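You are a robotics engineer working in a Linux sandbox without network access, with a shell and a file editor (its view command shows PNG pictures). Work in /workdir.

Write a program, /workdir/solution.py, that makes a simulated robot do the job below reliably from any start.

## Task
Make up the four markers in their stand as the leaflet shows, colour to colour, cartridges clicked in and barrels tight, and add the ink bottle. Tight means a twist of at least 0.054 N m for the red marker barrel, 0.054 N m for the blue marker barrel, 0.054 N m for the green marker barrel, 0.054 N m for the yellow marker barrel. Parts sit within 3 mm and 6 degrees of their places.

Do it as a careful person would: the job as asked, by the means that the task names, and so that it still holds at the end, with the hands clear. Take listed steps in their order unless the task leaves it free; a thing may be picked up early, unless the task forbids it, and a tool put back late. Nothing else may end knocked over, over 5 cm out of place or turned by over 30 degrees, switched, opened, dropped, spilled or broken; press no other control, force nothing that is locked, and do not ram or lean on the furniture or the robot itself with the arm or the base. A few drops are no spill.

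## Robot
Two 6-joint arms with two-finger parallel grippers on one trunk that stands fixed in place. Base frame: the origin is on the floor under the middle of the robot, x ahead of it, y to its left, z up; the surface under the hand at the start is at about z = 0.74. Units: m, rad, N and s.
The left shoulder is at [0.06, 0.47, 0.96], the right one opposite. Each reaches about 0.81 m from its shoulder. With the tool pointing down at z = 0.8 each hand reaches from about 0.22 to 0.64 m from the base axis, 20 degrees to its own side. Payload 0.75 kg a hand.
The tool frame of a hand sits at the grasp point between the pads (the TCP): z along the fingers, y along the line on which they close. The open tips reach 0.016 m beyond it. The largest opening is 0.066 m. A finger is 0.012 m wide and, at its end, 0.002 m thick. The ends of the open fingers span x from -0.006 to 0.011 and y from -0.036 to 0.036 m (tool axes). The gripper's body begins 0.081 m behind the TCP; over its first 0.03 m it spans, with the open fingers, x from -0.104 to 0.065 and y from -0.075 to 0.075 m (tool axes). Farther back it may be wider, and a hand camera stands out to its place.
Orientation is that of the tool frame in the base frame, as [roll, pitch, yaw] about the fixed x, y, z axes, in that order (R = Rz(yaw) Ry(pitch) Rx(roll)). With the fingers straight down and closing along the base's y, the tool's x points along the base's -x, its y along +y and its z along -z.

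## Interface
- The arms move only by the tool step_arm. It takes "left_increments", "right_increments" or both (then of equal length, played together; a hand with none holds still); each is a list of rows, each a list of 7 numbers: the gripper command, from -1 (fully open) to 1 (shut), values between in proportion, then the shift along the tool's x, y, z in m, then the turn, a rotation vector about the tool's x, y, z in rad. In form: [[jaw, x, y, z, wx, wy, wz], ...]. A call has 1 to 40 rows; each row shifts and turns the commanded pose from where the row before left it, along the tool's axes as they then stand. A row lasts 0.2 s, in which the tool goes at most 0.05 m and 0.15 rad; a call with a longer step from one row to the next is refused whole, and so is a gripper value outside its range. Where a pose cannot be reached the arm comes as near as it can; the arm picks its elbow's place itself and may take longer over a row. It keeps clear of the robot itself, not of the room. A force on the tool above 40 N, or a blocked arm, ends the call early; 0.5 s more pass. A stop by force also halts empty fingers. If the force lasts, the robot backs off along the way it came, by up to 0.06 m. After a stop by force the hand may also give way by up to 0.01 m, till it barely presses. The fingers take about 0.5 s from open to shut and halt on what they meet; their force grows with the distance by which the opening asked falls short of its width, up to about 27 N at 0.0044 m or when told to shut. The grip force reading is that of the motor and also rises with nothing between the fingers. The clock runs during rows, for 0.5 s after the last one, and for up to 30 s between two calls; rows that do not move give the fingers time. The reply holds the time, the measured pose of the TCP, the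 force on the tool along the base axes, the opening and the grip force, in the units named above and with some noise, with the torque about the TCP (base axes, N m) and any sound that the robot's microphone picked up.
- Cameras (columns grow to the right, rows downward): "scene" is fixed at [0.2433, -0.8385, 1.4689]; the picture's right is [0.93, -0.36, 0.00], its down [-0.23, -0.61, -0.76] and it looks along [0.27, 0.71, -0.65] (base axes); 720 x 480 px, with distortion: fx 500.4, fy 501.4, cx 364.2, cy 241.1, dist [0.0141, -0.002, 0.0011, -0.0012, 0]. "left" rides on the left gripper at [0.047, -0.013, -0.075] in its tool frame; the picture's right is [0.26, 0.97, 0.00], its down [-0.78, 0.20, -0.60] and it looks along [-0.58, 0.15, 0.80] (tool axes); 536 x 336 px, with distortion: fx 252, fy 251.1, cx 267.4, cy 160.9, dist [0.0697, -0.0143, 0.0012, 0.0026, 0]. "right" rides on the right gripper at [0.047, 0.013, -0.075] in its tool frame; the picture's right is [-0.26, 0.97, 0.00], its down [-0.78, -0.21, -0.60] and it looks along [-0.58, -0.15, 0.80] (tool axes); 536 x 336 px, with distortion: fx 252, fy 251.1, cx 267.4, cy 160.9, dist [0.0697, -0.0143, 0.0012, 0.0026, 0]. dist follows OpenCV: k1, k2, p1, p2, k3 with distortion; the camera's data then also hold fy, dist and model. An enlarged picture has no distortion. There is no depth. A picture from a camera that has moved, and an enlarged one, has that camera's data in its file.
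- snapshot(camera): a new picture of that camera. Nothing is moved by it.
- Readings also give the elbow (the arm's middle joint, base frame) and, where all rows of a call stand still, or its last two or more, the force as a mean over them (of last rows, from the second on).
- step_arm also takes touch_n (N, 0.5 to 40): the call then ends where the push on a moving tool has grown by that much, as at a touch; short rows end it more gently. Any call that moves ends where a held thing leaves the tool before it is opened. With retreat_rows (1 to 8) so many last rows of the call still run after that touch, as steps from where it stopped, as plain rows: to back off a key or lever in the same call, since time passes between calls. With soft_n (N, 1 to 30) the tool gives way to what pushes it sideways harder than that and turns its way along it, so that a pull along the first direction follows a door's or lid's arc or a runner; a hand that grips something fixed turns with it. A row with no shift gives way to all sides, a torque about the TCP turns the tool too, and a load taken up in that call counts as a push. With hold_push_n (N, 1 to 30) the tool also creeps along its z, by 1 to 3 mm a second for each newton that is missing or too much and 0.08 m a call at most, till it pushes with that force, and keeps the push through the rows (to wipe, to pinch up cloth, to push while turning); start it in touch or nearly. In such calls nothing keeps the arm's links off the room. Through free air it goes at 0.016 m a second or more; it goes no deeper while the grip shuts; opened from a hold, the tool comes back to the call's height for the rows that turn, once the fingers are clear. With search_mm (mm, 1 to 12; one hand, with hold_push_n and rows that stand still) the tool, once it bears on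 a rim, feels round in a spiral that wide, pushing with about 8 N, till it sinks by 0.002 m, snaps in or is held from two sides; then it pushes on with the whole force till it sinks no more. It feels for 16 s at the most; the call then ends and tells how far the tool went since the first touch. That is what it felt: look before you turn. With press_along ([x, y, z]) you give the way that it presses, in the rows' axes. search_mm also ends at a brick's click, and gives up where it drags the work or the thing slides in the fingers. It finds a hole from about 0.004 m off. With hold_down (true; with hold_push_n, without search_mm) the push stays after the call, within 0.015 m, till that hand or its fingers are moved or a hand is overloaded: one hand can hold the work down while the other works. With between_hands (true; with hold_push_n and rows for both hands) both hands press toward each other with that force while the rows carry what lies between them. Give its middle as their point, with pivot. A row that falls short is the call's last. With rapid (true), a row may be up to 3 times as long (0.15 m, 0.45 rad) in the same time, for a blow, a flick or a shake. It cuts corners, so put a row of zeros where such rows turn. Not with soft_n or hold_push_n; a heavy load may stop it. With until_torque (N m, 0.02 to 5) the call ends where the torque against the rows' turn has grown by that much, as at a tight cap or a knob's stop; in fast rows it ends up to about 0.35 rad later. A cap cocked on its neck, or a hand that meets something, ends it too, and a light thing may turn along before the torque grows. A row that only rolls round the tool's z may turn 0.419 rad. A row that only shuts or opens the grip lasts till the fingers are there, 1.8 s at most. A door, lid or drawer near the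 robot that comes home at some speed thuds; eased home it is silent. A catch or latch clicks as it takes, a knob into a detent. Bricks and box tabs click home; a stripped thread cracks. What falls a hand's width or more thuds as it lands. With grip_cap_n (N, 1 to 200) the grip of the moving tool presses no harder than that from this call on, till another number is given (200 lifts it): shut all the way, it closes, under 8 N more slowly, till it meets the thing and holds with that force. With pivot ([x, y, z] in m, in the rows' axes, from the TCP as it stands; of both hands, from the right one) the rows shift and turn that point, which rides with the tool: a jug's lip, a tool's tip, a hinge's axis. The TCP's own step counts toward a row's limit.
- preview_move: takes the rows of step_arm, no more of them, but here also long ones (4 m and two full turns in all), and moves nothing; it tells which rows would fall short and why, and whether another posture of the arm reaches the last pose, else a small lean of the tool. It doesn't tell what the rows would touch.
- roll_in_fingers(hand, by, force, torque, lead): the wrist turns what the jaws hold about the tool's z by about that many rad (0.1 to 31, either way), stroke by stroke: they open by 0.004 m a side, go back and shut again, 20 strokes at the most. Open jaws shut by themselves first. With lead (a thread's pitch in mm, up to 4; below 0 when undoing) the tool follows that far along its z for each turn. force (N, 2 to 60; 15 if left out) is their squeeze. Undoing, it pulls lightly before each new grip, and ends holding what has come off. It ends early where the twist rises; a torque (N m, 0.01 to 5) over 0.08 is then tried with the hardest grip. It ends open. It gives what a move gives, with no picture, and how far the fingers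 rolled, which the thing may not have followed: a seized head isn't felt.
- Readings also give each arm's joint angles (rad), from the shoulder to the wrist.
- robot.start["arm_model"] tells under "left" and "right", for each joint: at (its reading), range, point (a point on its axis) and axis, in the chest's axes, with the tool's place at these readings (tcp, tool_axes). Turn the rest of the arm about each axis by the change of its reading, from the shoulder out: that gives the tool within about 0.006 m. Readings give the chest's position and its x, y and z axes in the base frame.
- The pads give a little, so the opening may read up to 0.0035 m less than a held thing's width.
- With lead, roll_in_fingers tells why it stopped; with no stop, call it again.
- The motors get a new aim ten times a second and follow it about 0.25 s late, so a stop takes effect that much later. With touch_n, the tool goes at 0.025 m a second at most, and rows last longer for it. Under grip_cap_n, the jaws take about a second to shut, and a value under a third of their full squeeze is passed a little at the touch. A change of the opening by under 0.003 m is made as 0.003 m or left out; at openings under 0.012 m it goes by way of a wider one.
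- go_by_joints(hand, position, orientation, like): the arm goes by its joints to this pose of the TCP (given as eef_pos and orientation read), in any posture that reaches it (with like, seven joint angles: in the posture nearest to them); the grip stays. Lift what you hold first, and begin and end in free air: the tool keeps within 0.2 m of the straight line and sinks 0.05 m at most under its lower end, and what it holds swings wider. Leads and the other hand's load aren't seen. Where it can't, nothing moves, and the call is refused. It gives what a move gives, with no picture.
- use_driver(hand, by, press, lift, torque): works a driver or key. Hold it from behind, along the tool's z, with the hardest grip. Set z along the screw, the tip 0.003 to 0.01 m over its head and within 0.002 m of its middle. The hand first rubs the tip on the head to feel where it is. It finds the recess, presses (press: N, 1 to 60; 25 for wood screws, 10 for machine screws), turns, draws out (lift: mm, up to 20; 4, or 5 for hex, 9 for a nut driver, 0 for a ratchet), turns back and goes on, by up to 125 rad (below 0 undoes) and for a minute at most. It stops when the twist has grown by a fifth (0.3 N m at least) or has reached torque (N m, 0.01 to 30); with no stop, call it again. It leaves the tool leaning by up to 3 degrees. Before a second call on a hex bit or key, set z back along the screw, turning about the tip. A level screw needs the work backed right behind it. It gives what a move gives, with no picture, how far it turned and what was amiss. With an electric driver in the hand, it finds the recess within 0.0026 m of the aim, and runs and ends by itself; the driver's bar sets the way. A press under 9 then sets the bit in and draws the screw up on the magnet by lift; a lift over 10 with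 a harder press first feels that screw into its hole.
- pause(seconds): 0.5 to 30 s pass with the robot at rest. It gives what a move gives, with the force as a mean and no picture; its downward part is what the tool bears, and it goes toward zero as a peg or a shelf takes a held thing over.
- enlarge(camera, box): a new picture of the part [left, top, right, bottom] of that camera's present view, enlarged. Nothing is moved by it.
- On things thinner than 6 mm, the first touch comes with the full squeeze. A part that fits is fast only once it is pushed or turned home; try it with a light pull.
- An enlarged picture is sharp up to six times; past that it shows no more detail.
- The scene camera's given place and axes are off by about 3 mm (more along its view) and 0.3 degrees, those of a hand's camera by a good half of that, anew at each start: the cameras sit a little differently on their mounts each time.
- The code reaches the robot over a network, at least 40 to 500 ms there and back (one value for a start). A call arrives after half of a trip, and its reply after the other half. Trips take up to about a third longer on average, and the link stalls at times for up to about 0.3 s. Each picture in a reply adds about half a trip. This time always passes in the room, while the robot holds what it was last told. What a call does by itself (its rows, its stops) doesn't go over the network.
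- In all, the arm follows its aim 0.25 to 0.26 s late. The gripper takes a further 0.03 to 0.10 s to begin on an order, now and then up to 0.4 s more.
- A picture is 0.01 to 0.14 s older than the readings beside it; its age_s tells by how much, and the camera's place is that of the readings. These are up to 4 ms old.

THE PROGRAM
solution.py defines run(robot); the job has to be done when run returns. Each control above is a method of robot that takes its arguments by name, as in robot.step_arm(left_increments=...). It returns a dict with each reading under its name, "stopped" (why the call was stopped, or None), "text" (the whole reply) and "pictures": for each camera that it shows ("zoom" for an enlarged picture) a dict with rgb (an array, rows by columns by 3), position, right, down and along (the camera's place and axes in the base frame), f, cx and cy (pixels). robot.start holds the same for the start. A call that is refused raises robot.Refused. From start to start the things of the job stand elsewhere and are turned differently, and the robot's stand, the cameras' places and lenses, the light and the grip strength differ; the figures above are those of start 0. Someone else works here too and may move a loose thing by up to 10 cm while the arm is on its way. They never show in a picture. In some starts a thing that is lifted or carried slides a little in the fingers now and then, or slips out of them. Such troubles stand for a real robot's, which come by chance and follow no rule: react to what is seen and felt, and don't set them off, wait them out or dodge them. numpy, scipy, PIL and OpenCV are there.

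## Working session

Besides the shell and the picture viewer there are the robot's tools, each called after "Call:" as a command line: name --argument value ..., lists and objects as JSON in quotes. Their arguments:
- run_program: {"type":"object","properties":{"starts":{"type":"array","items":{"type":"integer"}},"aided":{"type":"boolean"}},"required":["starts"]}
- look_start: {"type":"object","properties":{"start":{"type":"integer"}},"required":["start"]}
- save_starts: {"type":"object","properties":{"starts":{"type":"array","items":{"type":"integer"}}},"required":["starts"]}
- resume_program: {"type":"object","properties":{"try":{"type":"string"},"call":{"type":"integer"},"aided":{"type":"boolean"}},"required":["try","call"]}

Start 0 reads:
time_s: 0.0
left_eef_pos: [0.3598, 0.2128, 1.0237]
left_orientation: [3.137, -0.009, -3.142]
left_force: [0.3, 0.4, -0.1]
left_ft_torque: [0.02, 0.0, 0.0]
left_gripper_width: 0.066
left_gripper_force: 0.0
left_joint angles: [0.709, 0.131, 0.0, 1.527, 0.002, 1.494, 0.707]
left_elbow: [0.1349, 0.4059, 1.25]
right_eef_pos: [0.3222, -0.1475, 1.0149]
right_orientation: [-3.131, -0.007, -3.14]
right_force: [0.2, -0.3, 0.2]
right_ft_torque: [0.04, -0.02, 0.02]
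right_gripper_width: 0.066
right_gripper_force: 0.0
right_joint angles: [0.888, 0.206, 0.0, 1.456, 0.0, 1.494, 0.887]
right_elbow: [0.1349, -0.377, 1.242]
chest position: [0.0002, 0.0001, 0.96]
chest axes: [[1.0, 0.0, 0.0], [0.0, 1.0, 0.0], [0.0, 0.0, 1.0]]
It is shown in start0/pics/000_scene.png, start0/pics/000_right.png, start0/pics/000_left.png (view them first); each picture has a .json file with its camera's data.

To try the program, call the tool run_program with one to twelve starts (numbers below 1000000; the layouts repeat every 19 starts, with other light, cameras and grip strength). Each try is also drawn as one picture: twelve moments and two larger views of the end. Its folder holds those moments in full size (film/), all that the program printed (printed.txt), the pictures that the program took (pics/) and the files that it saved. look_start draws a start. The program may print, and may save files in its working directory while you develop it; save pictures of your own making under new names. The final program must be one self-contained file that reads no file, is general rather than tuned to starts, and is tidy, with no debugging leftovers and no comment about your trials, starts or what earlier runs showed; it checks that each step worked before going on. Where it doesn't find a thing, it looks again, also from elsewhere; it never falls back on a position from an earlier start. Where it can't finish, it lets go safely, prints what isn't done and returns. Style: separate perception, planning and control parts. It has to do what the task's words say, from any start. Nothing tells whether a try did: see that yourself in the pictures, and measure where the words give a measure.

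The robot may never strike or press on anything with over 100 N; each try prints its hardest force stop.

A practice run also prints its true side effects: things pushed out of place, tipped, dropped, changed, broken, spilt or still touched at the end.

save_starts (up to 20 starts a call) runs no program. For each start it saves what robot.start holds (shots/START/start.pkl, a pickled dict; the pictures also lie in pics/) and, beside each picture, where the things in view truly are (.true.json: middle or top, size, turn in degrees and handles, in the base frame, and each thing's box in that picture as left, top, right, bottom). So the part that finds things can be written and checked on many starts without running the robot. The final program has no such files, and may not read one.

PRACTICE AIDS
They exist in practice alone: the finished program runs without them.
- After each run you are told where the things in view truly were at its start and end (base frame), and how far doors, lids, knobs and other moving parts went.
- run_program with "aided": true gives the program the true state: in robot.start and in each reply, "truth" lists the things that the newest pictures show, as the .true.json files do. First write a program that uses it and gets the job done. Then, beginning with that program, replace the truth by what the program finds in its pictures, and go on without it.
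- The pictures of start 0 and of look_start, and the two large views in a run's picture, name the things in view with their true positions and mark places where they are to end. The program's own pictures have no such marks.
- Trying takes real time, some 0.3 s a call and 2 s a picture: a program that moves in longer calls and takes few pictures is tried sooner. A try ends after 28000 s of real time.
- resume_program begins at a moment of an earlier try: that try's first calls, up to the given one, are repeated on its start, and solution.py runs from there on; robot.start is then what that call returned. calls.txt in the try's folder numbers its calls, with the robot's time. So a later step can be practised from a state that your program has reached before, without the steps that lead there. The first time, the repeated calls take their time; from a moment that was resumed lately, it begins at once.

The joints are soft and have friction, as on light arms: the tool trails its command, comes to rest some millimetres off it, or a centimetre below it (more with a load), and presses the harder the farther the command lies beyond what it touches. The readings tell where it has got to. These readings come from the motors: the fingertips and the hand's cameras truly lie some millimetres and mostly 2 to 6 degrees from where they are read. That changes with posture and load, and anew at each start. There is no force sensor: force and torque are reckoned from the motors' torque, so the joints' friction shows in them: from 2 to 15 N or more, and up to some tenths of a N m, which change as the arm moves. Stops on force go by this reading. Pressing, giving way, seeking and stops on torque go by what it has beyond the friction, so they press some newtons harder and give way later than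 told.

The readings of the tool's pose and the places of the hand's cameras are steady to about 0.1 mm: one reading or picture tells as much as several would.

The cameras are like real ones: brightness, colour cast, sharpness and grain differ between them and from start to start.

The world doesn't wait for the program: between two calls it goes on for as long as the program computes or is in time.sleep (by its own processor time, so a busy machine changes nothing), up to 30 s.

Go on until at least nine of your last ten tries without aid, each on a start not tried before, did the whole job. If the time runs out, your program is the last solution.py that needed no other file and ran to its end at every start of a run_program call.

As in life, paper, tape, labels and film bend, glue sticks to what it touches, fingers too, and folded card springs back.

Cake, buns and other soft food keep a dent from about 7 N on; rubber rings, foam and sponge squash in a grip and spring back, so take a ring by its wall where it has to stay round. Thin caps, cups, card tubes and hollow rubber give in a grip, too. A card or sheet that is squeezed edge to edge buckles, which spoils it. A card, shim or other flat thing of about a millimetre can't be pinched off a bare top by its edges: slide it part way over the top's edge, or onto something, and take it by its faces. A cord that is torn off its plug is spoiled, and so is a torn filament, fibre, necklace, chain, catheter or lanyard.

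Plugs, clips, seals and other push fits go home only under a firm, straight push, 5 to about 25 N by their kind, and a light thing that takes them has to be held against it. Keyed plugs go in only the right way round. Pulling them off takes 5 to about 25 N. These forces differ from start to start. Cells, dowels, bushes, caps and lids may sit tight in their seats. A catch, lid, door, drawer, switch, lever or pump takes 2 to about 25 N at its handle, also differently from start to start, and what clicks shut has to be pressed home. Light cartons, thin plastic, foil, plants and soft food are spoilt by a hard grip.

```bash
cd /workdir; ls -laR . | head -50; cat start0/pics/*.json; nproc; free -g; python3 -V; pip list 2>/dev/null
```

```text
.:
total 16
drwxr-xr-x  4 agent agent 4096 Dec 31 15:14 .
drwxr-xr-x 22 root  root  4096 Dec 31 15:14 ..
drwxr-xr-x  2 agent agent 4096 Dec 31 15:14 pics
drwxr-xr-x  3 agent agent 4096 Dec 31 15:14 start0

./pics:
total 8
drwxr-xr-x 2 agent agent 4096 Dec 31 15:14 .
drwxr-xr-x 4 agent agent 4096 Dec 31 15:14 ..

./start0:
total 12
drwxr-xr-x 3 agent agent 4096 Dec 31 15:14 .
drwxr-xr-x 4 agent agent 4096 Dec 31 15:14 ..
drwxr-xr-x 2 agent agent 4096 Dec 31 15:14 pics

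./start0/pics:
total 928
drwxr-xr-x 2 agent agent   4096 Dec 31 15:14 .
drwxr-xr-x 3 agent agent   4096 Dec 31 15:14 ..
-rw-r--r-- 1 agent agent    274 Jan  1  1970 000_left.json
-rw-r--r-- 1 agent agent 228655 Jan  1  1970 000_left.png
-rw-r--r-- 1 agent agent    277 Jan  1  1970 000_right.json
-rw-r--r-- 1 agent agent 260761 Jan  1  1970 000_right.png
-rw-r--r-- 1 agent agent    276 Jan  1  1970 000_scene.json
-rw-r--r-- 1 agent agent 435592 Jan  1  1970 000_scene.png
{"position": [0.3132, 0.2005, 1.099], "right": [-0.2551, 0.9669, 0.0091], "down": [0.7809, 0.2004, 0.5917], "along": [0.5703, 0.158, -0.8061], "f": 252.0, "cx": 267.4, "cy": 160.9, "fy": 251.1, "dist": [0.0697, -0.0143, 0.0012, 0.0026, 0], "model": "radial", "age_s": 0.112}{"position": [0.2749, -0.1352, 1.0896], "right": [0.255, 0.9668, -0.0108], "down": [0.7803, -0.1992, 0.5928], "along": [0.571, -0.1596, -0.8052], "f": 252.0, "cx": 267.4, "cy": 160.9, "fy": 251.1, "dist": [0.0697, -0.0143, 0.0012, 0.0026, 0], "model": "radial", "age_s": 0.106}{"position": [0.2433, -0.8385, 1.4689], "right": [0.9348, -0.3553, 0.0], "down": [-0.2321, -0.6106, -0.7572], "along": [0.269, 0.7078, -0.6532], "f": 500.4, "cx": 364.2, "cy": 241.1, "fy": 501.4, "dist": [0.0141, -0.002, 0.0011, -0.0012, 0], "model": "radial", "age_s": 0.127}2
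               total        used        free      shared  buff/cache   available
Mem:               3           0           3           0           0           3
Swap:              0           0           0
Python 3.13.15
```

View /workdir/start0/pics/000_scene.png

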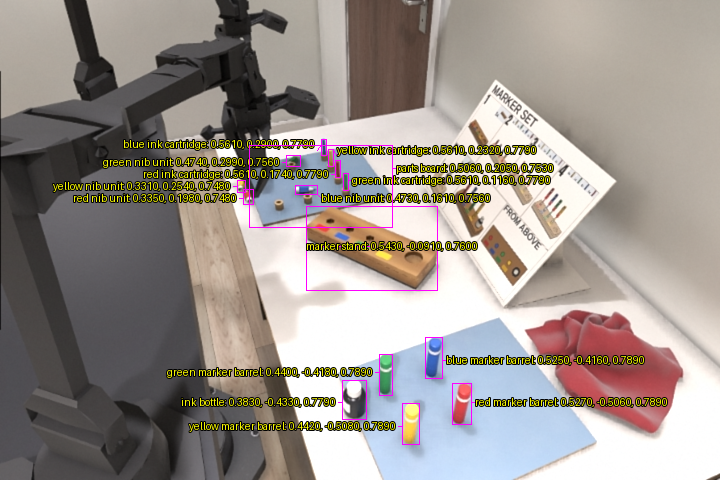

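View /workdir/start0/pics/000_right.png

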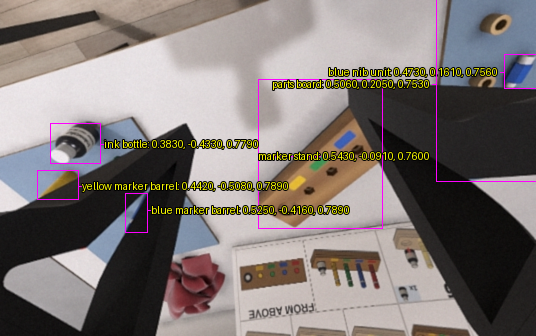

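View /workdir/start0/pics/000_left.png

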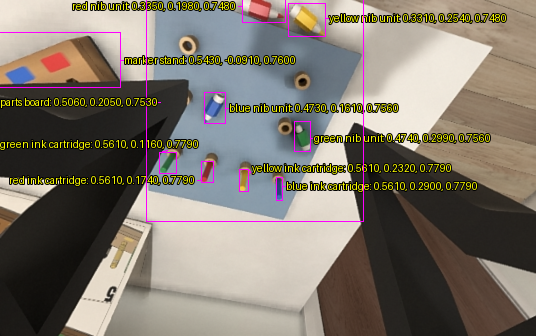

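Call:
save_starts --starts '[0,1,2,3,4,5,6,7,8,9,10,11,12,13,14,15,16,17,18]'

```text
shots/0: start.pkl, pics/000_scene.true.json, pics/000_right.true.json, pics/000_left.true.json
shots/1: start.pkl, pics/000_scene.true.json, pics/000_right.true.json, pics/000_left.true.json
shots/2: start.pkl, pics/000_scene.true.json, pics/000_right.true.json, pics/000_left.true.json
shots/3: start.pkl, pics/000_scene.true.json, pics/000_right.true.json, pics/000_left.true.json
shots/4: start.pkl, pics/000_scene.true.json, pics/000_right.true.json, pics/000_left.true.json
shots/5: start.pkl, pics/000_scene.true.json, pics/000_right.true.json, pics/000_left.true.json
shots/6: start.pkl, pics/000_scene.true.json, pics/000_right.true.json, pics/000_left.true.json
shots/7: start.pkl, pics/000_scene.true.json, pics/000_right.true.json, pics/000_left.true.json
shots/8: start.pkl, pics/000_scene.true.json, pics/000_right.true.json, pics/000_left.true.json
shots/9: start.pkl, pics/000_scene.true.json, pics/000_right.true.json, pics/000_left.true.json
shots/10: start.pkl, pics/000_scene.true.json, pics/000_right.true.json, pics/000_left.true.json
shots/11: start.pkl, pics/000_scene.true.json, pics/000_right.true.json, pics/000_left.true.json
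shots/12: start.pkl, pics/000_scene.true.json, pics/000_right.true.json, pics/000_left.true.json
shots/13: start.pkl, pics/000_scene.true.json, pics/000_right.true.json, pics/000_left.true.json
shots/14: start.pkl, pics/000_scene.true.json, pics/000_right.true.json, pics/000_left.true.json
shots/15: start.pkl, pics/000_scene.true.json, pics/000_right.true.json, pics/000_left.true.json
shots/16: start.pkl, pics/000_scene.true.json, pics/000_right.true.json, pics/000_left.true.json
shots/17: start.pkl, pics/000_scene.true.json, pics/000_right.true.json, pics/000_left.true.json
shots/18: start.pkl, pics/000_scene.true.json, pics/000_right.true.json, pics/000_left.true.json
```

```bash
cd /workdir; ls -R shots | head -30; ls pics | head; cat shots/0/pics/*scene*.true.json; python3 -c "
import pickle
d=pickle.load(open('shots/0/start.pkl','rb'))
for k,v in d.items():
    if k=='pictures':
        for c,p in v.items(): print(c,{a:(b if a!='rgb' else b.shape) for a,b in p.items()})
    else: print(k,repr(v))
"
```

```text
shots:
0
1
10
11
12
13
14
15
16
17
18
2
3
4
5
6
7
8
9

shots/0:
pics
start.pkl

shots/0/pics:
000_left.json
000_left.png
000_left.true.json
000_right.json
{"time_s": 0.0, "things": [{"name": "marker stand", "centre": [0.543, -0.091, 0.76], "size": [0.276, 0.09, 0.04], "yaw": -55.0, "tilt": 0, "foot_top_z": [0.74, 0.78], "box": [306, 206, 437, 290]}, {"name": "red nib unit", "centre": [0.335, 0.198, 0.748], "size": [0.019, 0.016, 0.051], "yaw": 1.0, "tilt": 90, "foot_top_z": [0.736, 0.761], "box": [243, 189, 253, 204]}, {"name": "blue nib unit", "centre": [0.473, 0.161, 0.756], "size": [0.019, 0.016, 0.051], "yaw": -107.0, "tilt": 90, "foot_top_z": [0.748, 0.764], "box": [295, 185, 317, 194]}, {"name": "green nib unit", "centre": [0.474, 0.299, 0.756], "size":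 [0.019, 0.016, 0.051], "yaw": 130.0, "tilt": 90, "foot_top_z": [0.748, 0.764], "box": [286, 155, 300, 166]}, {"name": "yellow nib unit", "centre": [0.331, 0.254, 0.748], "size": [0.019, 0.016, 0.051], "yaw": -17.0, "tilt": 90, "foot_top_z": [0.736, 0.76], "box": [237, 180, 245, 192]}, {"name": "ink bottle", "centre": [0.383, -0.433, 0.779], "size": [0.036, 0.036, 0.063], "yaw": -154.0, "tilt": 0, "foot_top_z": [0.748, 0.811], "box": [342, 380, 366, 419]}, {"name": "red ink cartridge", "centre": [0.561, 0.174, 0.779], "size": [0.01, 0.01, 0.062], "yaw": -90.0, "tilt": 0, "foot_top_z": [0.748, 0.81], "box": [335, 160, 340, 177]}, {"name": "red marker barrel", "centre": [0.527, -0.506, 0.789], "size": [0.019, 0.019, 0.082], "yaw": -89.0, "tilt": 0, "foot_top_z": [0.748, 0.83], "box": [452, 383, 471, 424]}, {"name": "blue ink cartridge", "centre": [0.561, 0.29, 0.779], "size": [0.01, 0.01, 0.062], "yaw": -90.0, "tilt": 0, "foot_top_z": [0.748, 0.81], "box": [321, 139, 326, 155]}, {"name": "blue marker barrel", "centre": [0.525, -0.416, 0.789], "size": [0.019, 0.019, 0.082], "yaw": -89.0, "tilt": 0, "foot_top_z": [0.748, 0.83], "box": [425, 337, 442, 378]}, {"name": "green ink cartridge", "centre": [0.561, 0.116, 0.779], "size": [0.01, 0.01, 0.062], "yaw": -90.0, "tilt": 0, "foot_top_z": [0.748, 0.81], "box": [343, 173, 348, 190]}, {"name": "green marker barrel", "centre": [0.44, -0.418, 0.789], "size": [0.019, 0.019, 0.082], "yaw": -89.0, "tilt": 0, "foot_top_z": [0.748, 0.83], "box": [379, 354, 392, 395]}, {"name": "yellow ink cartridge", "centre": [0.561, 0.232, 0.779], "size": [0.01, 0.01, 0.062], "yaw": -90.0, "tilt": 0, "foot_top_z": [0.748, 0.81], "box": [328, 149, 333, 166]}, {"name": "yellow marker barrel", "centre": [0.442, -0.508, 0.789], "size": [0.019, 0.019, 0.082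], "yaw": -89.0, "tilt": 0, "foot_top_z": [0.748, 0.83], "box": [402, 403, 419, 444]}, {"name": "parts board", "centre": [0.506, 0.205, 0.753], "size": [0.26, 0.32, 0.027], "yaw": -90.0, "tilt": 0, "foot_top_z": [0.74, 0.767], "box": [249, 145, 392, 227]}]}stopped None
text 'time_s: 0.0\nleft_eef_pos: [0.3598, 0.2128, 1.0237]\nleft_orientation: [3.137, -0.009, -3.142]\nleft_force: [0.3, 0.4, -0.1]\nleft_ft_torque: [0.02, 0.0, 0.0]\nleft_gripper_width: 0.066\nleft_gripper_force: 0.0\nleft_joint angles: [0.709, 0.131, 0.0, 1.527, 0.002, 1.494, 0.707]\nleft_elbow: [0.1349, 0.4059, 1.25]\nright_eef_pos: [0.3222, -0.1475, 1.0149]\nright_orientation: [-3.131, -0.007, -3.14]\nright_force: [0.2, -0.3, 0.2]\nright_ft_torque: [0.04, -0.02, 0.02]\nright_gripper_width: 0.066\nright_gripper_force: 0.0\nright_joint angles: [0.888, 0.206, 0.0, 1.456, 0.0, 1.494, 0.887]\nright_elbow: [0.1349, -0.377, 1.242]\nchest position: [0.0002, 0.0001, 0.96]\nchest axes: [[1.0, 0.0, 0.0], [0.0, 1.0, 0.0], [0.0, 0.0, 1.0]]'
time_s 0.0
left_eef_pos [0.3598, 0.2128, 1.0237]
left_orientation [3.137, -0.009, -3.142]
left_force [0.3, 0.4, -0.1]
left_ft_torque [0.02, 0.0, 0.0]
left_gripper_width 0.066
left_gripper_force 0.0
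left_joint angles [0.709, 0.131, 0.0, 1.527, 0.002, 1.494, 0.707]
left_elbow [0.1349, 0.4059, 1.25]
right_eef_pos [0.3222, -0.1475, 1.0149]
right_orientation [-3.131, -0.007, -3.14]
right_force [0.2, -0.3, 0.2]
right_ft_torque [0.04, -0.02, 0.02]
right_gripper_width 0.066
right_gripper_force 0.0
right_joint angles [0.888, 0.206, 0.0, 1.456, 0.0, 1.494, 0.887]
right_elbow [0.1349, -0.377, 1.242]
chest position [0.0002, 0.0001, 0.96]
chest axes [[1.0, 0.0, 0.0], [0.0, 1.0, 0.0], [0.0, 0.0, 1.0]]
scene {'position': array([ 0.2433, -0.8385,  1.4689]), 'right': array([ 0.9348, -0.3553,  0.    ]), 'down': array([-0.2321, -0.6106, -0.7572]), 'along': array([ 0.269 ,  0.7078, -0.6532]), 'f': 500.4, 'cx': 364.2, 'cy': 241.1, 'fy': 501.4, 'dist': array([ 0.0141, -0.002 ,  0.0011, -0.0012,  0.    ]), 'model': 'radial', 'age_s': 0.127, 'rgb': (480, 720, 3)}
right {'position': array([ 0.2749, -0.1352,  1.0896]), 'right': array([ 0.255 ,  0.9668, -0.0108]), 'down': array([ 0.7803, -0.1992,  0.5928]), 'along': array([ 0.571 , -0.1596, -0.8052]), 'f': 252.0, 'cx': 267.4, 'cy': 160.9, 'fy': 251.1, 'dist': array([ 0.0697, -0.0143,  0.0012,  0.0026,  0.    ]), 'model': 'radial', 'age_s': 0.106, 'rgb': (336, 536, 3)}
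left {'position': array([0.3132, 0.2005, 1.099 ]), 'right': array([-0.2551,  0.9669,  0.0091]), 'down': array([0.7809, 0.2004, 0.5917]), 'along': array([ 0.5703,  0.158 , -0.8061]), 'f': 252.0, 'cx': 267.4, 'cy': 160.9, 'fy': 251.1, 'dist': array([ 0.0697, -0.0143,  0.0012,  0.0026,  0.    ]), 'model': 'radial', 'age_s': 0.112, 'rgb': (336, 536, 3)}
arm_model {'left': {'at': [0.70791, 0.13038, 0.0, 1.52769, 0.00122, 1.49435, 0.70633], 'range': [[-3.05433, 3.05433], [-1.81514, 1.22173], [0.0, 0.0], [0.03491, 3.10669], [-3.05433, 3.05433], [-1.8326, 2.19911], [-3.05433, 3.05433]], 'point': [[0.06, 0.47, -0.048], [0.06, 0.47, 0.0], [0.06, 0.47, 0.0], [0.1345, 0.4062, 0.2897], [0.2859, 0.2767, 0.2723], [0.3616, 0.2119, 0.2635], [0.3606, 0.2126, 0.1588]], 'axis': [[0.0, 0.0, -1.0], [0.6502, 0.7598, 0.0], [0.0, 0.0, 0.0], [0.6502, 0.7598, 0.0], [-0.7569, 0.6477, 0.0872], [0.6501, 0.7598, -0.0013], [0.009, -0.0061, 0.9999]], 'slides': [False, False, False, False, False, False, False], 'tcp': [0.3598, 0.2131, 0.0638], 'tool_axes': [[-1.0, 0.0006, 0.0083], [0.0006, 1.0, 0.0061], [-0.0083, 0.0061, -0.9999]]}, 'right': {'at': [0.88872, 0.20525, 0.0, 1.4556, -0.00052, 1.494, 0.8868], 'range': [[-3.05433, 3.05433], [-1.81514, 1.22173], [0.0, 0.0], [0.03491, 3.10669], [-3.05433, 3.05433], [-1.8326, 2.19911], [-3.05433, 3.05433]], 'point': [[0.06, -0.47, -0.0481], [0.06, -0.47, 0.0], [0.06, -0.47, 0.0], [0.1353, -0.3773, 0.2816], [0.2608, -0.2227, 0.2636], [0.3236, -0.1453, 0.2546], [0.3228, -0.1465, 0.1499]], 'axis': [[0.0, 0.0, 1.0], [-0.7763, 0.6304, 0.0], [0.0, 0.0, 0.0], [-0.7763, 0.6304, 0.0], [0.6278, 0.7732, -0.0899], [-0.7763, 0.6303, -0.0005], [-0.008, -0.0106, -0.9999]], 'slides': [False, False, False, False, False, False, False], 'tcp': [0.3221, -0.1475, 0.0549], 'tool_axes':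 [[-1.0, -0.0013, 0.0072], [-0.0013, 0.9999, -0.0106], [-0.0072, -0.0106, -0.9999]]}}
```

```bash
cd /workdir; mkdir -p v tools; cat > tools/mont.py <<'E'
import sys
from PIL import Image, ImageDraw
def mont(files,out,cols,scale=1.0,labels=None):
    ims=[Image.open(f).convert('RGB') if isinstance(f,str) else Image.fromarray(f) for f in files]
    ims=[i.resize((int(i.width*scale),int(i.height*scale)),Image.LANCZOS) for i in ims]
    w=max(i.width for i in ims);h=max(i.height for i in ims)
    rows=(len(ims)+cols-1)//cols
    M=Image.new('RGB',(w*cols,h*rows))
    for k,i in enumerate(ims):
        l=labels[k] if labels else (files[k][-30:] if isinstance(files[k],str) else str(k))
        ImageDraw.Draw(i).text((3,3),l,fill=(255,0,255))
        M.paste(i,((k%cols)*w,(k//cols)*h))
    M.save(out)
if __name__=='__main__':
    mont(sys.argv[4:],sys.argv[1],int(sys.argv[2]),float(sys.argv[3]))
E
python3 tools/mont.py v/a.png 3 0.9 shots/{1,2,3,4,5,6,7,8,9}/pics/000_scene.png
python3 tools/mont.py v/b.png 3 0.9 shots/{10,11,12,13,14,15,16,17,18}/pics/000_scene.png
python3 - <<'E'
import json
for s in range(19):
    d={}
    for c in ['scene','left','right']:
        for t in json.load(open(f'shots/{s}/pics/000_{c}.true.json'))['things']: d[t['name']]=t
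    print('start',s)
    for n,t in sorted(d.items()):
        if 'nib' in n or 'stand' in n or 'board' in n or 'bottle' in n: print('   ',n,t['centre'],t['size'],t['yaw'],t['tilt'])
    print('    cart',[ (n[0],t['centre'][:2]) for n,t in d.items() if 'cartr' in n])
    print('    barrel',[ (n[0],t['centre'][:2]) for n,t in d.items() if 'barrel' in n])
    print('    other',[n for n in d if not any(k in n for k in ['nib','stand','board','bottle','cartr','barrel'])])
E
```

```text
start 0
    blue nib unit [0.473, 0.161, 0.756] [0.019, 0.016, 0.051] -107.0 90
    green nib unit [0.474, 0.299, 0.756] [0.019, 0.016, 0.051] 130.0 90
    ink bottle [0.383, -0.433, 0.779] [0.036, 0.036, 0.063] -154.0 0
    marker stand [0.543, -0.091, 0.76] [0.276, 0.09, 0.04] -55.0 0
    parts board [0.506, 0.205, 0.753] [0.26, 0.32, 0.027] -90.0 0
    red nib unit [0.335, 0.198, 0.748] [0.019, 0.016, 0.051] 1.0 90
    yellow nib unit [0.331, 0.254, 0.748] [0.019, 0.016, 0.051] -17.0 90
    cart [('r', [0.561, 0.174]), ('b', [0.561, 0.29]), ('g', [0.561, 0.116]), ('y', [0.561, 0.232])]
    barrel [('r', [0.527, -0.506]), ('b', [0.525, -0.416]), ('g', [0.44, -0.418]), ('y', [0.442, -0.508])]
    other []
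start 1
    blue nib unit [0.325, 0.358, 0.749] [0.019, 0.016, 0.051] 106.0 78
    green nib unit [0.452, 0.365, 0.756] [0.019, 0.016, 0.051] -179.0 90
    ink bottle [0.522, -0.402, 0.779] [0.036, 0.036, 0.063] 159.0 0
    marker stand [0.489, 0.055, 0.76] [0.276, 0.09, 0.04] 7.0 0
    parts board [0.507, -0.322, 0.752] [0.26, 0.32, 0.024] -87.0 0
    red nib unit [0.412, 0.44, 0.756] [0.019, 0.016, 0.051] 45.0 90
    yellow nib unit [0.374, 0.369, 0.756] [0.019, 0.016, 0.051] -7.0 90
    cart [('r', [0.561, 0.324]), ('b', [0.561, 0.44]), ('g', [0.561, 0.266]), ('y', [0.561, 0.382])]
    barrel [('r', [0.493, -0.343]), ('b', [0.488, -0.253]), ('g', [0.403, -0.258]), ('y', [0.408, -0.347])]
    other []
start 2
    blue nib unit [0.345, 0.276, 0.756] [0.019, 0.016, 0.051] -128.0 90
    green nib unit [0.281, 0.271, 0.756] [0.019, 0.016, 0.051] -118.0 90
    ink bottle [0.479, -0.289, 0.779] [0.036, 0.036, 0.063] 120.0 0
    marker stand [0.412, 0.002, 0.76] [0.276, 0.09, 0.04] -51.0 0
    parts board [0.432, -0.348, 0.752] [0.26, 0.32, 0.024] -91.0 0
    red nib unit [0.398, 0.31, 0.756] [0.019, 0.016, 0.051] 87.0 90
    yellow nib unit [0.39, 0.265, 0.756] [0.019, 0.016, 0.051] 153.0 90
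    cart [('r', [0.459, 0.263]), ('b', [0.462, 0.379]), ('g', [0.457, 0.205]), ('y', [0.46, 0.321])]
    barrel [('r', [0.417, -0.368]), ('b', [0.418, -0.278]), ('g', [0.334, -0.276]), ('y', [0.332, -0.366])]
    other []
start 3
    blue nib unit [0.322, 0.278, 0.756] [0.019, 0.016, 0.051] -125.0 90
    green nib unit [0.308, 0.227, 0.756] [0.019, 0.016, 0.051] 117.0 90
    ink bottle [0.423, -0.452, 0.779] [0.036, 0.036, 0.063] 129.0 0
    marker stand [0.475, -0.081, 0.76] [0.276, 0.09, 0.04] 23.0 0
    parts board [0.469, -0.356, 0.752] [0.26, 0.32, 0.024] -84.0 0
    red nib unit [0.444, 0.258, 0.756] [0.019, 0.016, 0.051] -108.0 90
    yellow nib unit [0.366, 0.273, 0.756] [0.019, 0.016, 0.051] 64.0 90
    cart [('r', [0.511, 0.274]), ('b', [0.511, 0.39]), ('g', [0.511, 0.216]), ('y', [0.511, 0.332])]
    barrel [('r', [0.457, -0.377]), ('b', [0.447, -0.288]), ('g', [0.363, -0.297]), ('y', [0.372, -0.386])]
    other []
start 4
    blue nib unit [0.376, 0.27, 0.756] [0.019, 0.016, 0.051] -18.0 90
    green nib unit [0.414, 0.246, 0.756] [0.019, 0.016, 0.051] -81.0 90
    ink bottle [0.455, -0.525, 0.779] [0.036, 0.036, 0.063] 77.0 0
    marker stand [0.481, -0.139, 0.76] [0.276, 0.09, 0.04] 172.0 0
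    parts board [0.469, -0.44, 0.752] [0.26, 0.32, 0.024] -82.0 0
    red nib unit [0.334, 0.166, 0.756] [0.019, 0.016, 0.051] 162.0 90
    cart [('r', [0.514, 0.179]), ('b', [0.504, 0.295]), ('g', [0.519, 0.122]), ('y', [0.509, 0.237])]
    barrel [('r', [0.457, -0.462]), ('b', [0.445, -0.373]), ('g', [0.361, -0.384]), ('y', [0.373, -0.473])]
    other []
start 5
    blue nib unit [0.398, 0.2, 0.756] [0.019, 0.016, 0.051] 106.0 90
    green nib unit [0.467, 0.236, 0.756] [0.019, 0.016, 0.051] -119.0 90
    ink bottle [0.564, -0.355, 0.779] [0.036, 0.036, 0.063] -75.0 0
    marker stand [0.538, -0.026, 0.76] [0.276, 0.09, 0.04] -157.0 0
    parts board [0.514, -0.377, 0.752] [0.26, 0.32, 0.024] -99.0 0
    red nib unit [0.438, 0.308, 0.756] [0.019, 0.016, 0.051] 2.0 90
    yellow nib unit [0.392, 0.257, 0.756] [0.019, 0.016, 0.051] -9.0 90
    cart [('r', [0.566, 0.219]), ('b', [0.558, 0.335]), ('g', [0.57, 0.161]), ('y', [0.562, 0.277])]
    barrel [('r', [0.496, -0.394]), ('b', [0.51, -0.305]), ('g', [0.426, -0.292]), ('y', [0.412, -0.381])]
    other []
start 6
    blue nib unit [0.441, 0.377, 0.756] [0.019, 0.016, 0.051] 157.0 90
    green nib unit [0.477, 0.299, 0.756] [0.019, 0.016, 0.051] -105.0 90
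    ink bottle [0.421, -0.4, 0.779] [0.036, 0.036, 0.063] 170.0 0
    marker stand [0.514, -0.006, 0.76] [0.276, 0.09, 0.04] 45.0 0
    parts board [0.496, -0.312, 0.752] [0.26, 0.32, 0.024] -100.0 0
    red nib unit [0.432, 0.233, 0.756] [0.019, 0.016, 0.051] 73.0 90
    yellow nib unit [0.406, 0.328, 0.756] [0.019, 0.016, 0.051] -165.0 90
    cart [('r', [0.561, 0.274]), ('b', [0.561, 0.39]), ('g', [0.561, 0.216]), ('y', [0.561, 0.332])]
    barrel [('r', [0.478, -0.33]), ('b', [0.494, -0.241]), ('g', [0.41, -0.226]), ('y', [0.394, -0.315])]
    other []
start 7
    blue nib unit [0.432, 0.058, 0.756] [0.019, 0.016, 0.051] 22.0 90
    green nib unit [0.354, 0.087, 0.756] [0.019, 0.016, 0.051] 150.0 90
    ink bottle [0.542, -0.466, 0.779] [0.036, 0.036, 0.063] -109.0 0
    marker stand [0.471, -0.164, 0.76] [0.276, 0.09, 0.04] 93.0 0
    parts board [0.497, -0.512, 0.752] [0.26, 0.32, 0.024] -98.0 0
    red nib unit [0.358, 0.22, 0.756] [0.019, 0.016, 0.051] -113.0 90
    yellow nib unit [0.364, 0.166, 0.756] [0.019, 0.016, 0.051] 176.0 90
    cart [('r', [0.564, 0.122]), ('b', [0.556, 0.238]), ('g', [0.569, 0.064]), ('y', [0.56, 0.18])]
    barrel [('r', [0.479, -0.53]), ('b', [0.492, -0.441]), ('g', [0.408, -0.428]), ('y', [0.395, -0.517])]
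    other []
start 8
    blue nib unit [0.444, 0.228, 0.756] [0.019, 0.016, 0.051] -13.0 90
    green nib unit [0.33, 0.274, 0.756] [0.019, 0.016, 0.051] 41.0 90
    ink bottle [0.334, -0.496, 0.779] [0.036, 0.036, 0.063] -167.0 0
    marker stand [0.477, -0.058, 0.76] [0.276, 0.09, 0.04] -62.0 0
    parts board [0.456, 0.255, 0.753] [0.26, 0.32, 0.027] -90.0 0
    red nib unit [0.439, 0.285, 0.756] [0.019, 0.016, 0.051] -103.0 90
    yellow nib unit [0.344, 0.231, 0.756] [0.019, 0.016, 0.051] -57.0 90
    cart [('r', [0.511, 0.224]), ('b', [0.511, 0.34]), ('g', [0.511, 0.166]), ('y', [0.511, 0.282])]
    barrel [('r', [0.467, -0.452]), ('b', [0.472, -0.362]), ('g', [0.387, -0.357]), ('y', [0.382, -0.447])]
    other []
start 9
    blue nib unit [0.439, 0.213, 0.756] [0.019, 0.016, 0.051] -24.0 90
    green nib unit [0.436, 0.277, 0.756] [0.019, 0.016, 0.051] 37.0 90
    marker stand [0.456, -0.075, 0.76] [0.276, 0.09, 0.04] -28.0 0
    parts board [0.452, -0.415, 0.752] [0.26, 0.32, 0.024] -83.0 0
    red nib unit [0.315, 0.264, 0.756] [0.019, 0.016, 0.051] 87.0 90
    yellow nib unit [0.319, 0.223, 0.756] [0.019, 0.016, 0.051] -176.0 90
    cart [('r', [0.511, 0.228]), ('b', [0.507, 0.344]), ('g', [0.514, 0.17]), ('y', [0.509, 0.286])]
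    barrel [('r', [0.44, -0.437]), ('b', [0.428, -0.348]), ('g', [0.344, -0.359]), ('y', [0.355, -0.448])]
    other []
start 10
    blue nib unit [0.393, 0.308, 0.756] [0.019, 0.016, 0.051] -4.0 90
    green nib unit [0.356, 0.247, 0.756] [0.019, 0.016, 0.051] 108.0 90
    ink bottle [0.313, -0.446, 0.779] [0.036, 0.036, 0.063] -9.0 0
    marker stand [0.405, -0.015, 0.76] [0.276, 0.09, 0.04] 66.0 0
    parts board [0.454, -0.385, 0.752] [0.26, 0.32, 0.024] -83.0 0
    red nib unit [0.401, 0.368, 0.756] [0.019, 0.016, 0.051] -37.0 90
    yellow nib unit [0.354, 0.305, 0.756] [0.019, 0.016, 0.051] 102.0 90
    cart [('r', [0.511, 0.255]), ('b', [0.512, 0.371]), ('g', [0.51, 0.197]), ('y', [0.511, 0.313])]
    barrel [('r', [0.442, -0.407]), ('b', [0.43, -0.318]), ('g', [0.346, -0.329]), ('y', [0.358, -0.418])]
    other []
start 11
    blue nib unit [0.377, 0.322, 0.756] [0.019, 0.016, 0.051] -16.0 90
    green nib unit [0.403, 0.269, 0.756] [0.019, 0.016, 0.051] 11.0 90
    ink bottle [0.493, -0.334, 0.779] [0.036, 0.036, 0.063] -173.0 0
    marker stand [0.55, -0.042, 0.76] [0.276, 0.09, 0.04] -110.0 0
    parts board [0.452, 0.253, 0.753] [0.26, 0.32, 0.027] -91.0 0
    red nib unit [0.371, 0.232, 0.756] [0.019, 0.016, 0.051] -160.0 90
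    yellow nib unit [0.322, 0.25, 0.756] [0.019, 0.016, 0.051] -128.0 90
    cart [('r', [0.506, 0.221]), ('b', [0.508, 0.337]), ('g', [0.505, 0.163]), ('y', [0.507, 0.279])]
    barrel [('r', [0.441, -0.372]), ('b', [0.437, -0.282]), ('g', [0.352, -0.286]), ('y', [0.356, -0.376])]
    other []
start 12
    blue nib unit [0.385, 0.093, 0.756] [0.019, 0.016, 0.051] 179.0 90
    green nib unit [0.417, 0.173, 0.756] [0.019, 0.016, 0.051] 154.0 90
    ink bottle [0.524, -0.494, 0.779] [0.036, 0.036, 0.063] 29.0 0
    marker stand [0.587, -0.179, 0.76] [0.276, 0.09, 0.04] 99.0 0
    parts board [0.471, -0.503, 0.752] [0.26, 0.32, 0.024] -82.0 0
    red nib unit [0.338, 0.095, 0.756] [0.019, 0.016, 0.051] -58.0 90
    yellow nib unit [0.262, 0.179, 0.748] [0.019, 0.016, 0.051] -18.0 90
    cart [('r', [0.509, 0.123]), ('b', [0.513, 0.238]), ('g', [0.507, 0.065]), ('y', [0.511, 0.18])]
    barrel [('r', [0.458, -0.525]), ('b', [0.446, -0.436]), ('g', [0.362, -0.447]), ('y', [0.374, -0.536])]
    other []
start 13
    blue nib unit [0.354, 0.172, 0.756] [0.019, 0.016, 0.051] 72.0 90
    green nib unit [0.488, 0.294, 0.756] [0.019, 0.016, 0.051] -79.0 90
    ink bottle [0.423, -0.502, 0.779] [0.036, 0.036, 0.063] 133.0 0
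    marker stand [0.517, -0.082, 0.76] [0.276, 0.09, 0.04] -33.0 0
    parts board [0.509, 0.245, 0.753] [0.26, 0.32, 0.027] -93.0 0
    yellow nib unit [0.362, 0.26, 0.756] [0.019, 0.016, 0.051] -66.0 90
    cart [('r', [0.562, 0.211]), ('b', [0.569, 0.326]), ('y', [0.566, 0.268])]
    barrel [('r', [0.502, -0.418]), ('b', [0.51, -0.329]), ('g', [0.425, -0.322]), ('y', [0.418, -0.411])]
    other []
start 14
    blue nib unit [0.321, 0.383, 0.756] [0.019, 0.016, 0.051] 95.0 90
    green nib unit [0.264, 0.354, 0.756] [0.019, 0.016, 0.051] -171.0 90
    ink bottle [0.297, -0.4, 0.779] [0.036, 0.036, 0.063] 144.0 0
    marker stand [0.453, 0.041, 0.76] [0.276, 0.09, 0.04] -16.0 0
    parts board [0.418, -0.32, 0.752] [0.26, 0.32, 0.024] -90.0 0
    red nib unit [0.358, 0.374, 0.756] [0.019, 0.016, 0.051] -39.0 90
    yellow nib unit [0.297, 0.304, 0.756] [0.019, 0.016, 0.051] 53.0 90
    cart [('r', [0.464, 0.318]), ('b', [0.449, 0.433]), ('g', [0.472, 0.26]), ('y', [0.457, 0.375])]
    barrel [('r', [0.403, -0.34]), ('b', [0.403, -0.25]), ('g', [0.318, -0.249]), ('y', [0.318, -0.339])]
    other []
start 15
    blue nib unit [0.447, 0.233, 0.756] [0.019, 0.016, 0.051] -56.0 90
    green nib unit [0.287, 0.192, 0.756] [0.019, 0.016, 0.051] 59.0 90
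    ink bottle [0.347, -0.541, 0.779] [0.036, 0.036, 0.063] -64.0 0
    marker stand [0.557, -0.127, 0.76] [0.276, 0.09, 0.04] -95.0 0
    parts board [0.454, 0.21, 0.753] [0.26, 0.32, 0.027] -92.0 0
    red nib unit [0.303, 0.233, 0.756] [0.019, 0.016, 0.051] -54.0 90
    yellow nib unit [0.349, 0.243, 0.756] [0.019, 0.016, 0.051] 178.0 90
    cart [('r', [0.508, 0.176]), ('b', [0.513, 0.292]), ('g', [0.506, 0.118]), ('y', [0.51, 0.234])]
    barrel [('r', [0.458, -0.491]), ('b', [0.47, -0.402]), ('g', [0.386, -0.39]), ('y', [0.373, -0.479])]
    other []
start 16
    blue nib unit [0.393, 0.28, 0.756] [0.019, 0.016, 0.051] 140.0 90
    green nib unit [0.28, 0.231, 0.748] [0.019, 0.016, 0.051] -16.0 90
    ink bottle [0.483, -0.466, 0.779] [0.036, 0.036, 0.063] -159.0 0
    marker stand [0.519, -0.049, 0.76] [0.276, 0.09, 0.04] 80.0 0
    parts board [0.458, -0.364, 0.752] [0.26, 0.32, 0.024] -82.0 0
    red nib unit [0.419, 0.193, 0.756] [0.019, 0.016, 0.051] -88.0 90
    yellow nib unit [0.343, 0.23, 0.756] [0.019, 0.016, 0.051] -45.0 90
    cart [('r', [0.511, 0.225]), ('b', [0.508, 0.341]), ('g', [0.512, 0.167]), ('y', [0.51, 0.283])]
    barrel [('r', [0.446, -0.386]), ('b', [0.433, -0.297]), ('g', [0.349, -0.309]), ('y', [0.362, -0.398])]
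    other []
start 17
    blue nib unit [0.434, 0.327, 0.756] [0.019, 0.016, 0.051] -118.0 90
    green nib unit [0.357, 0.445, 0.756] [0.019, 0.016, 0.051] -47.0 90
    ink bottle [0.44, -0.252, 0.779] [0.036, 0.036, 0.063] -5.0 0
    marker stand [0.506, 0.02, 0.76] [0.276, 0.09, 0.04] 2.0 0
    parts board [0.521, -0.276, 0.752] [0.26, 0.32, 0.024] -88.0 0
    red nib unit [0.426, 0.266, 0.756] [0.019, 0.016, 0.051] -164.0 90
    yellow nib unit [0.503, 0.389, 0.756] [0.019, 0.016, 0.051] -37.0 90
    cart [('r', [0.564, 0.318]), ('b', [0.565, 0.434]), ('g', [0.563, 0.26]), ('y', [0.564, 0.376])]
    barrel [('r', [0.507, -0.297]), ('b', [0.504, -0.207]), ('g', [0.419, -0.209]), ('y', [0.422, -0.299])]
    other []
start 18
    blue nib unit [0.39, 0.371, 0.756] [0.019, 0.016, 0.051] 65.0 90
    green nib unit [0.337, 0.277, 0.756] [0.019, 0.016, 0.051] 33.0 90
    ink bottle [0.332, -0.442, 0.779] [0.036, 0.036, 0.063] 45.0 0
    marker stand [0.514, -0.019, 0.76] [0.276, 0.09, 0.04] 73.0 0
    parts board [0.399, -0.354, 0.752] [0.26, 0.32, 0.024] -100.0 0
    red nib unit [0.339, 0.241, 0.756] [0.019, 0.016, 0.051] -110.0 90
    yellow nib unit [0.335, 0.347, 0.756] [0.019, 0.016, 0.051] 28.0 90
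    cart [('r', [0.464, 0.259]), ('b', [0.465, 0.375]), ('g', [0.463, 0.201]), ('y', [0.464, 0.317])]
    barrel [('r', [0.381, -0.371]), ('b', [0.396, -0.283]), ('g', [0.312, -0.269]), ('y', [0.297, -0.357])]
    other []
```

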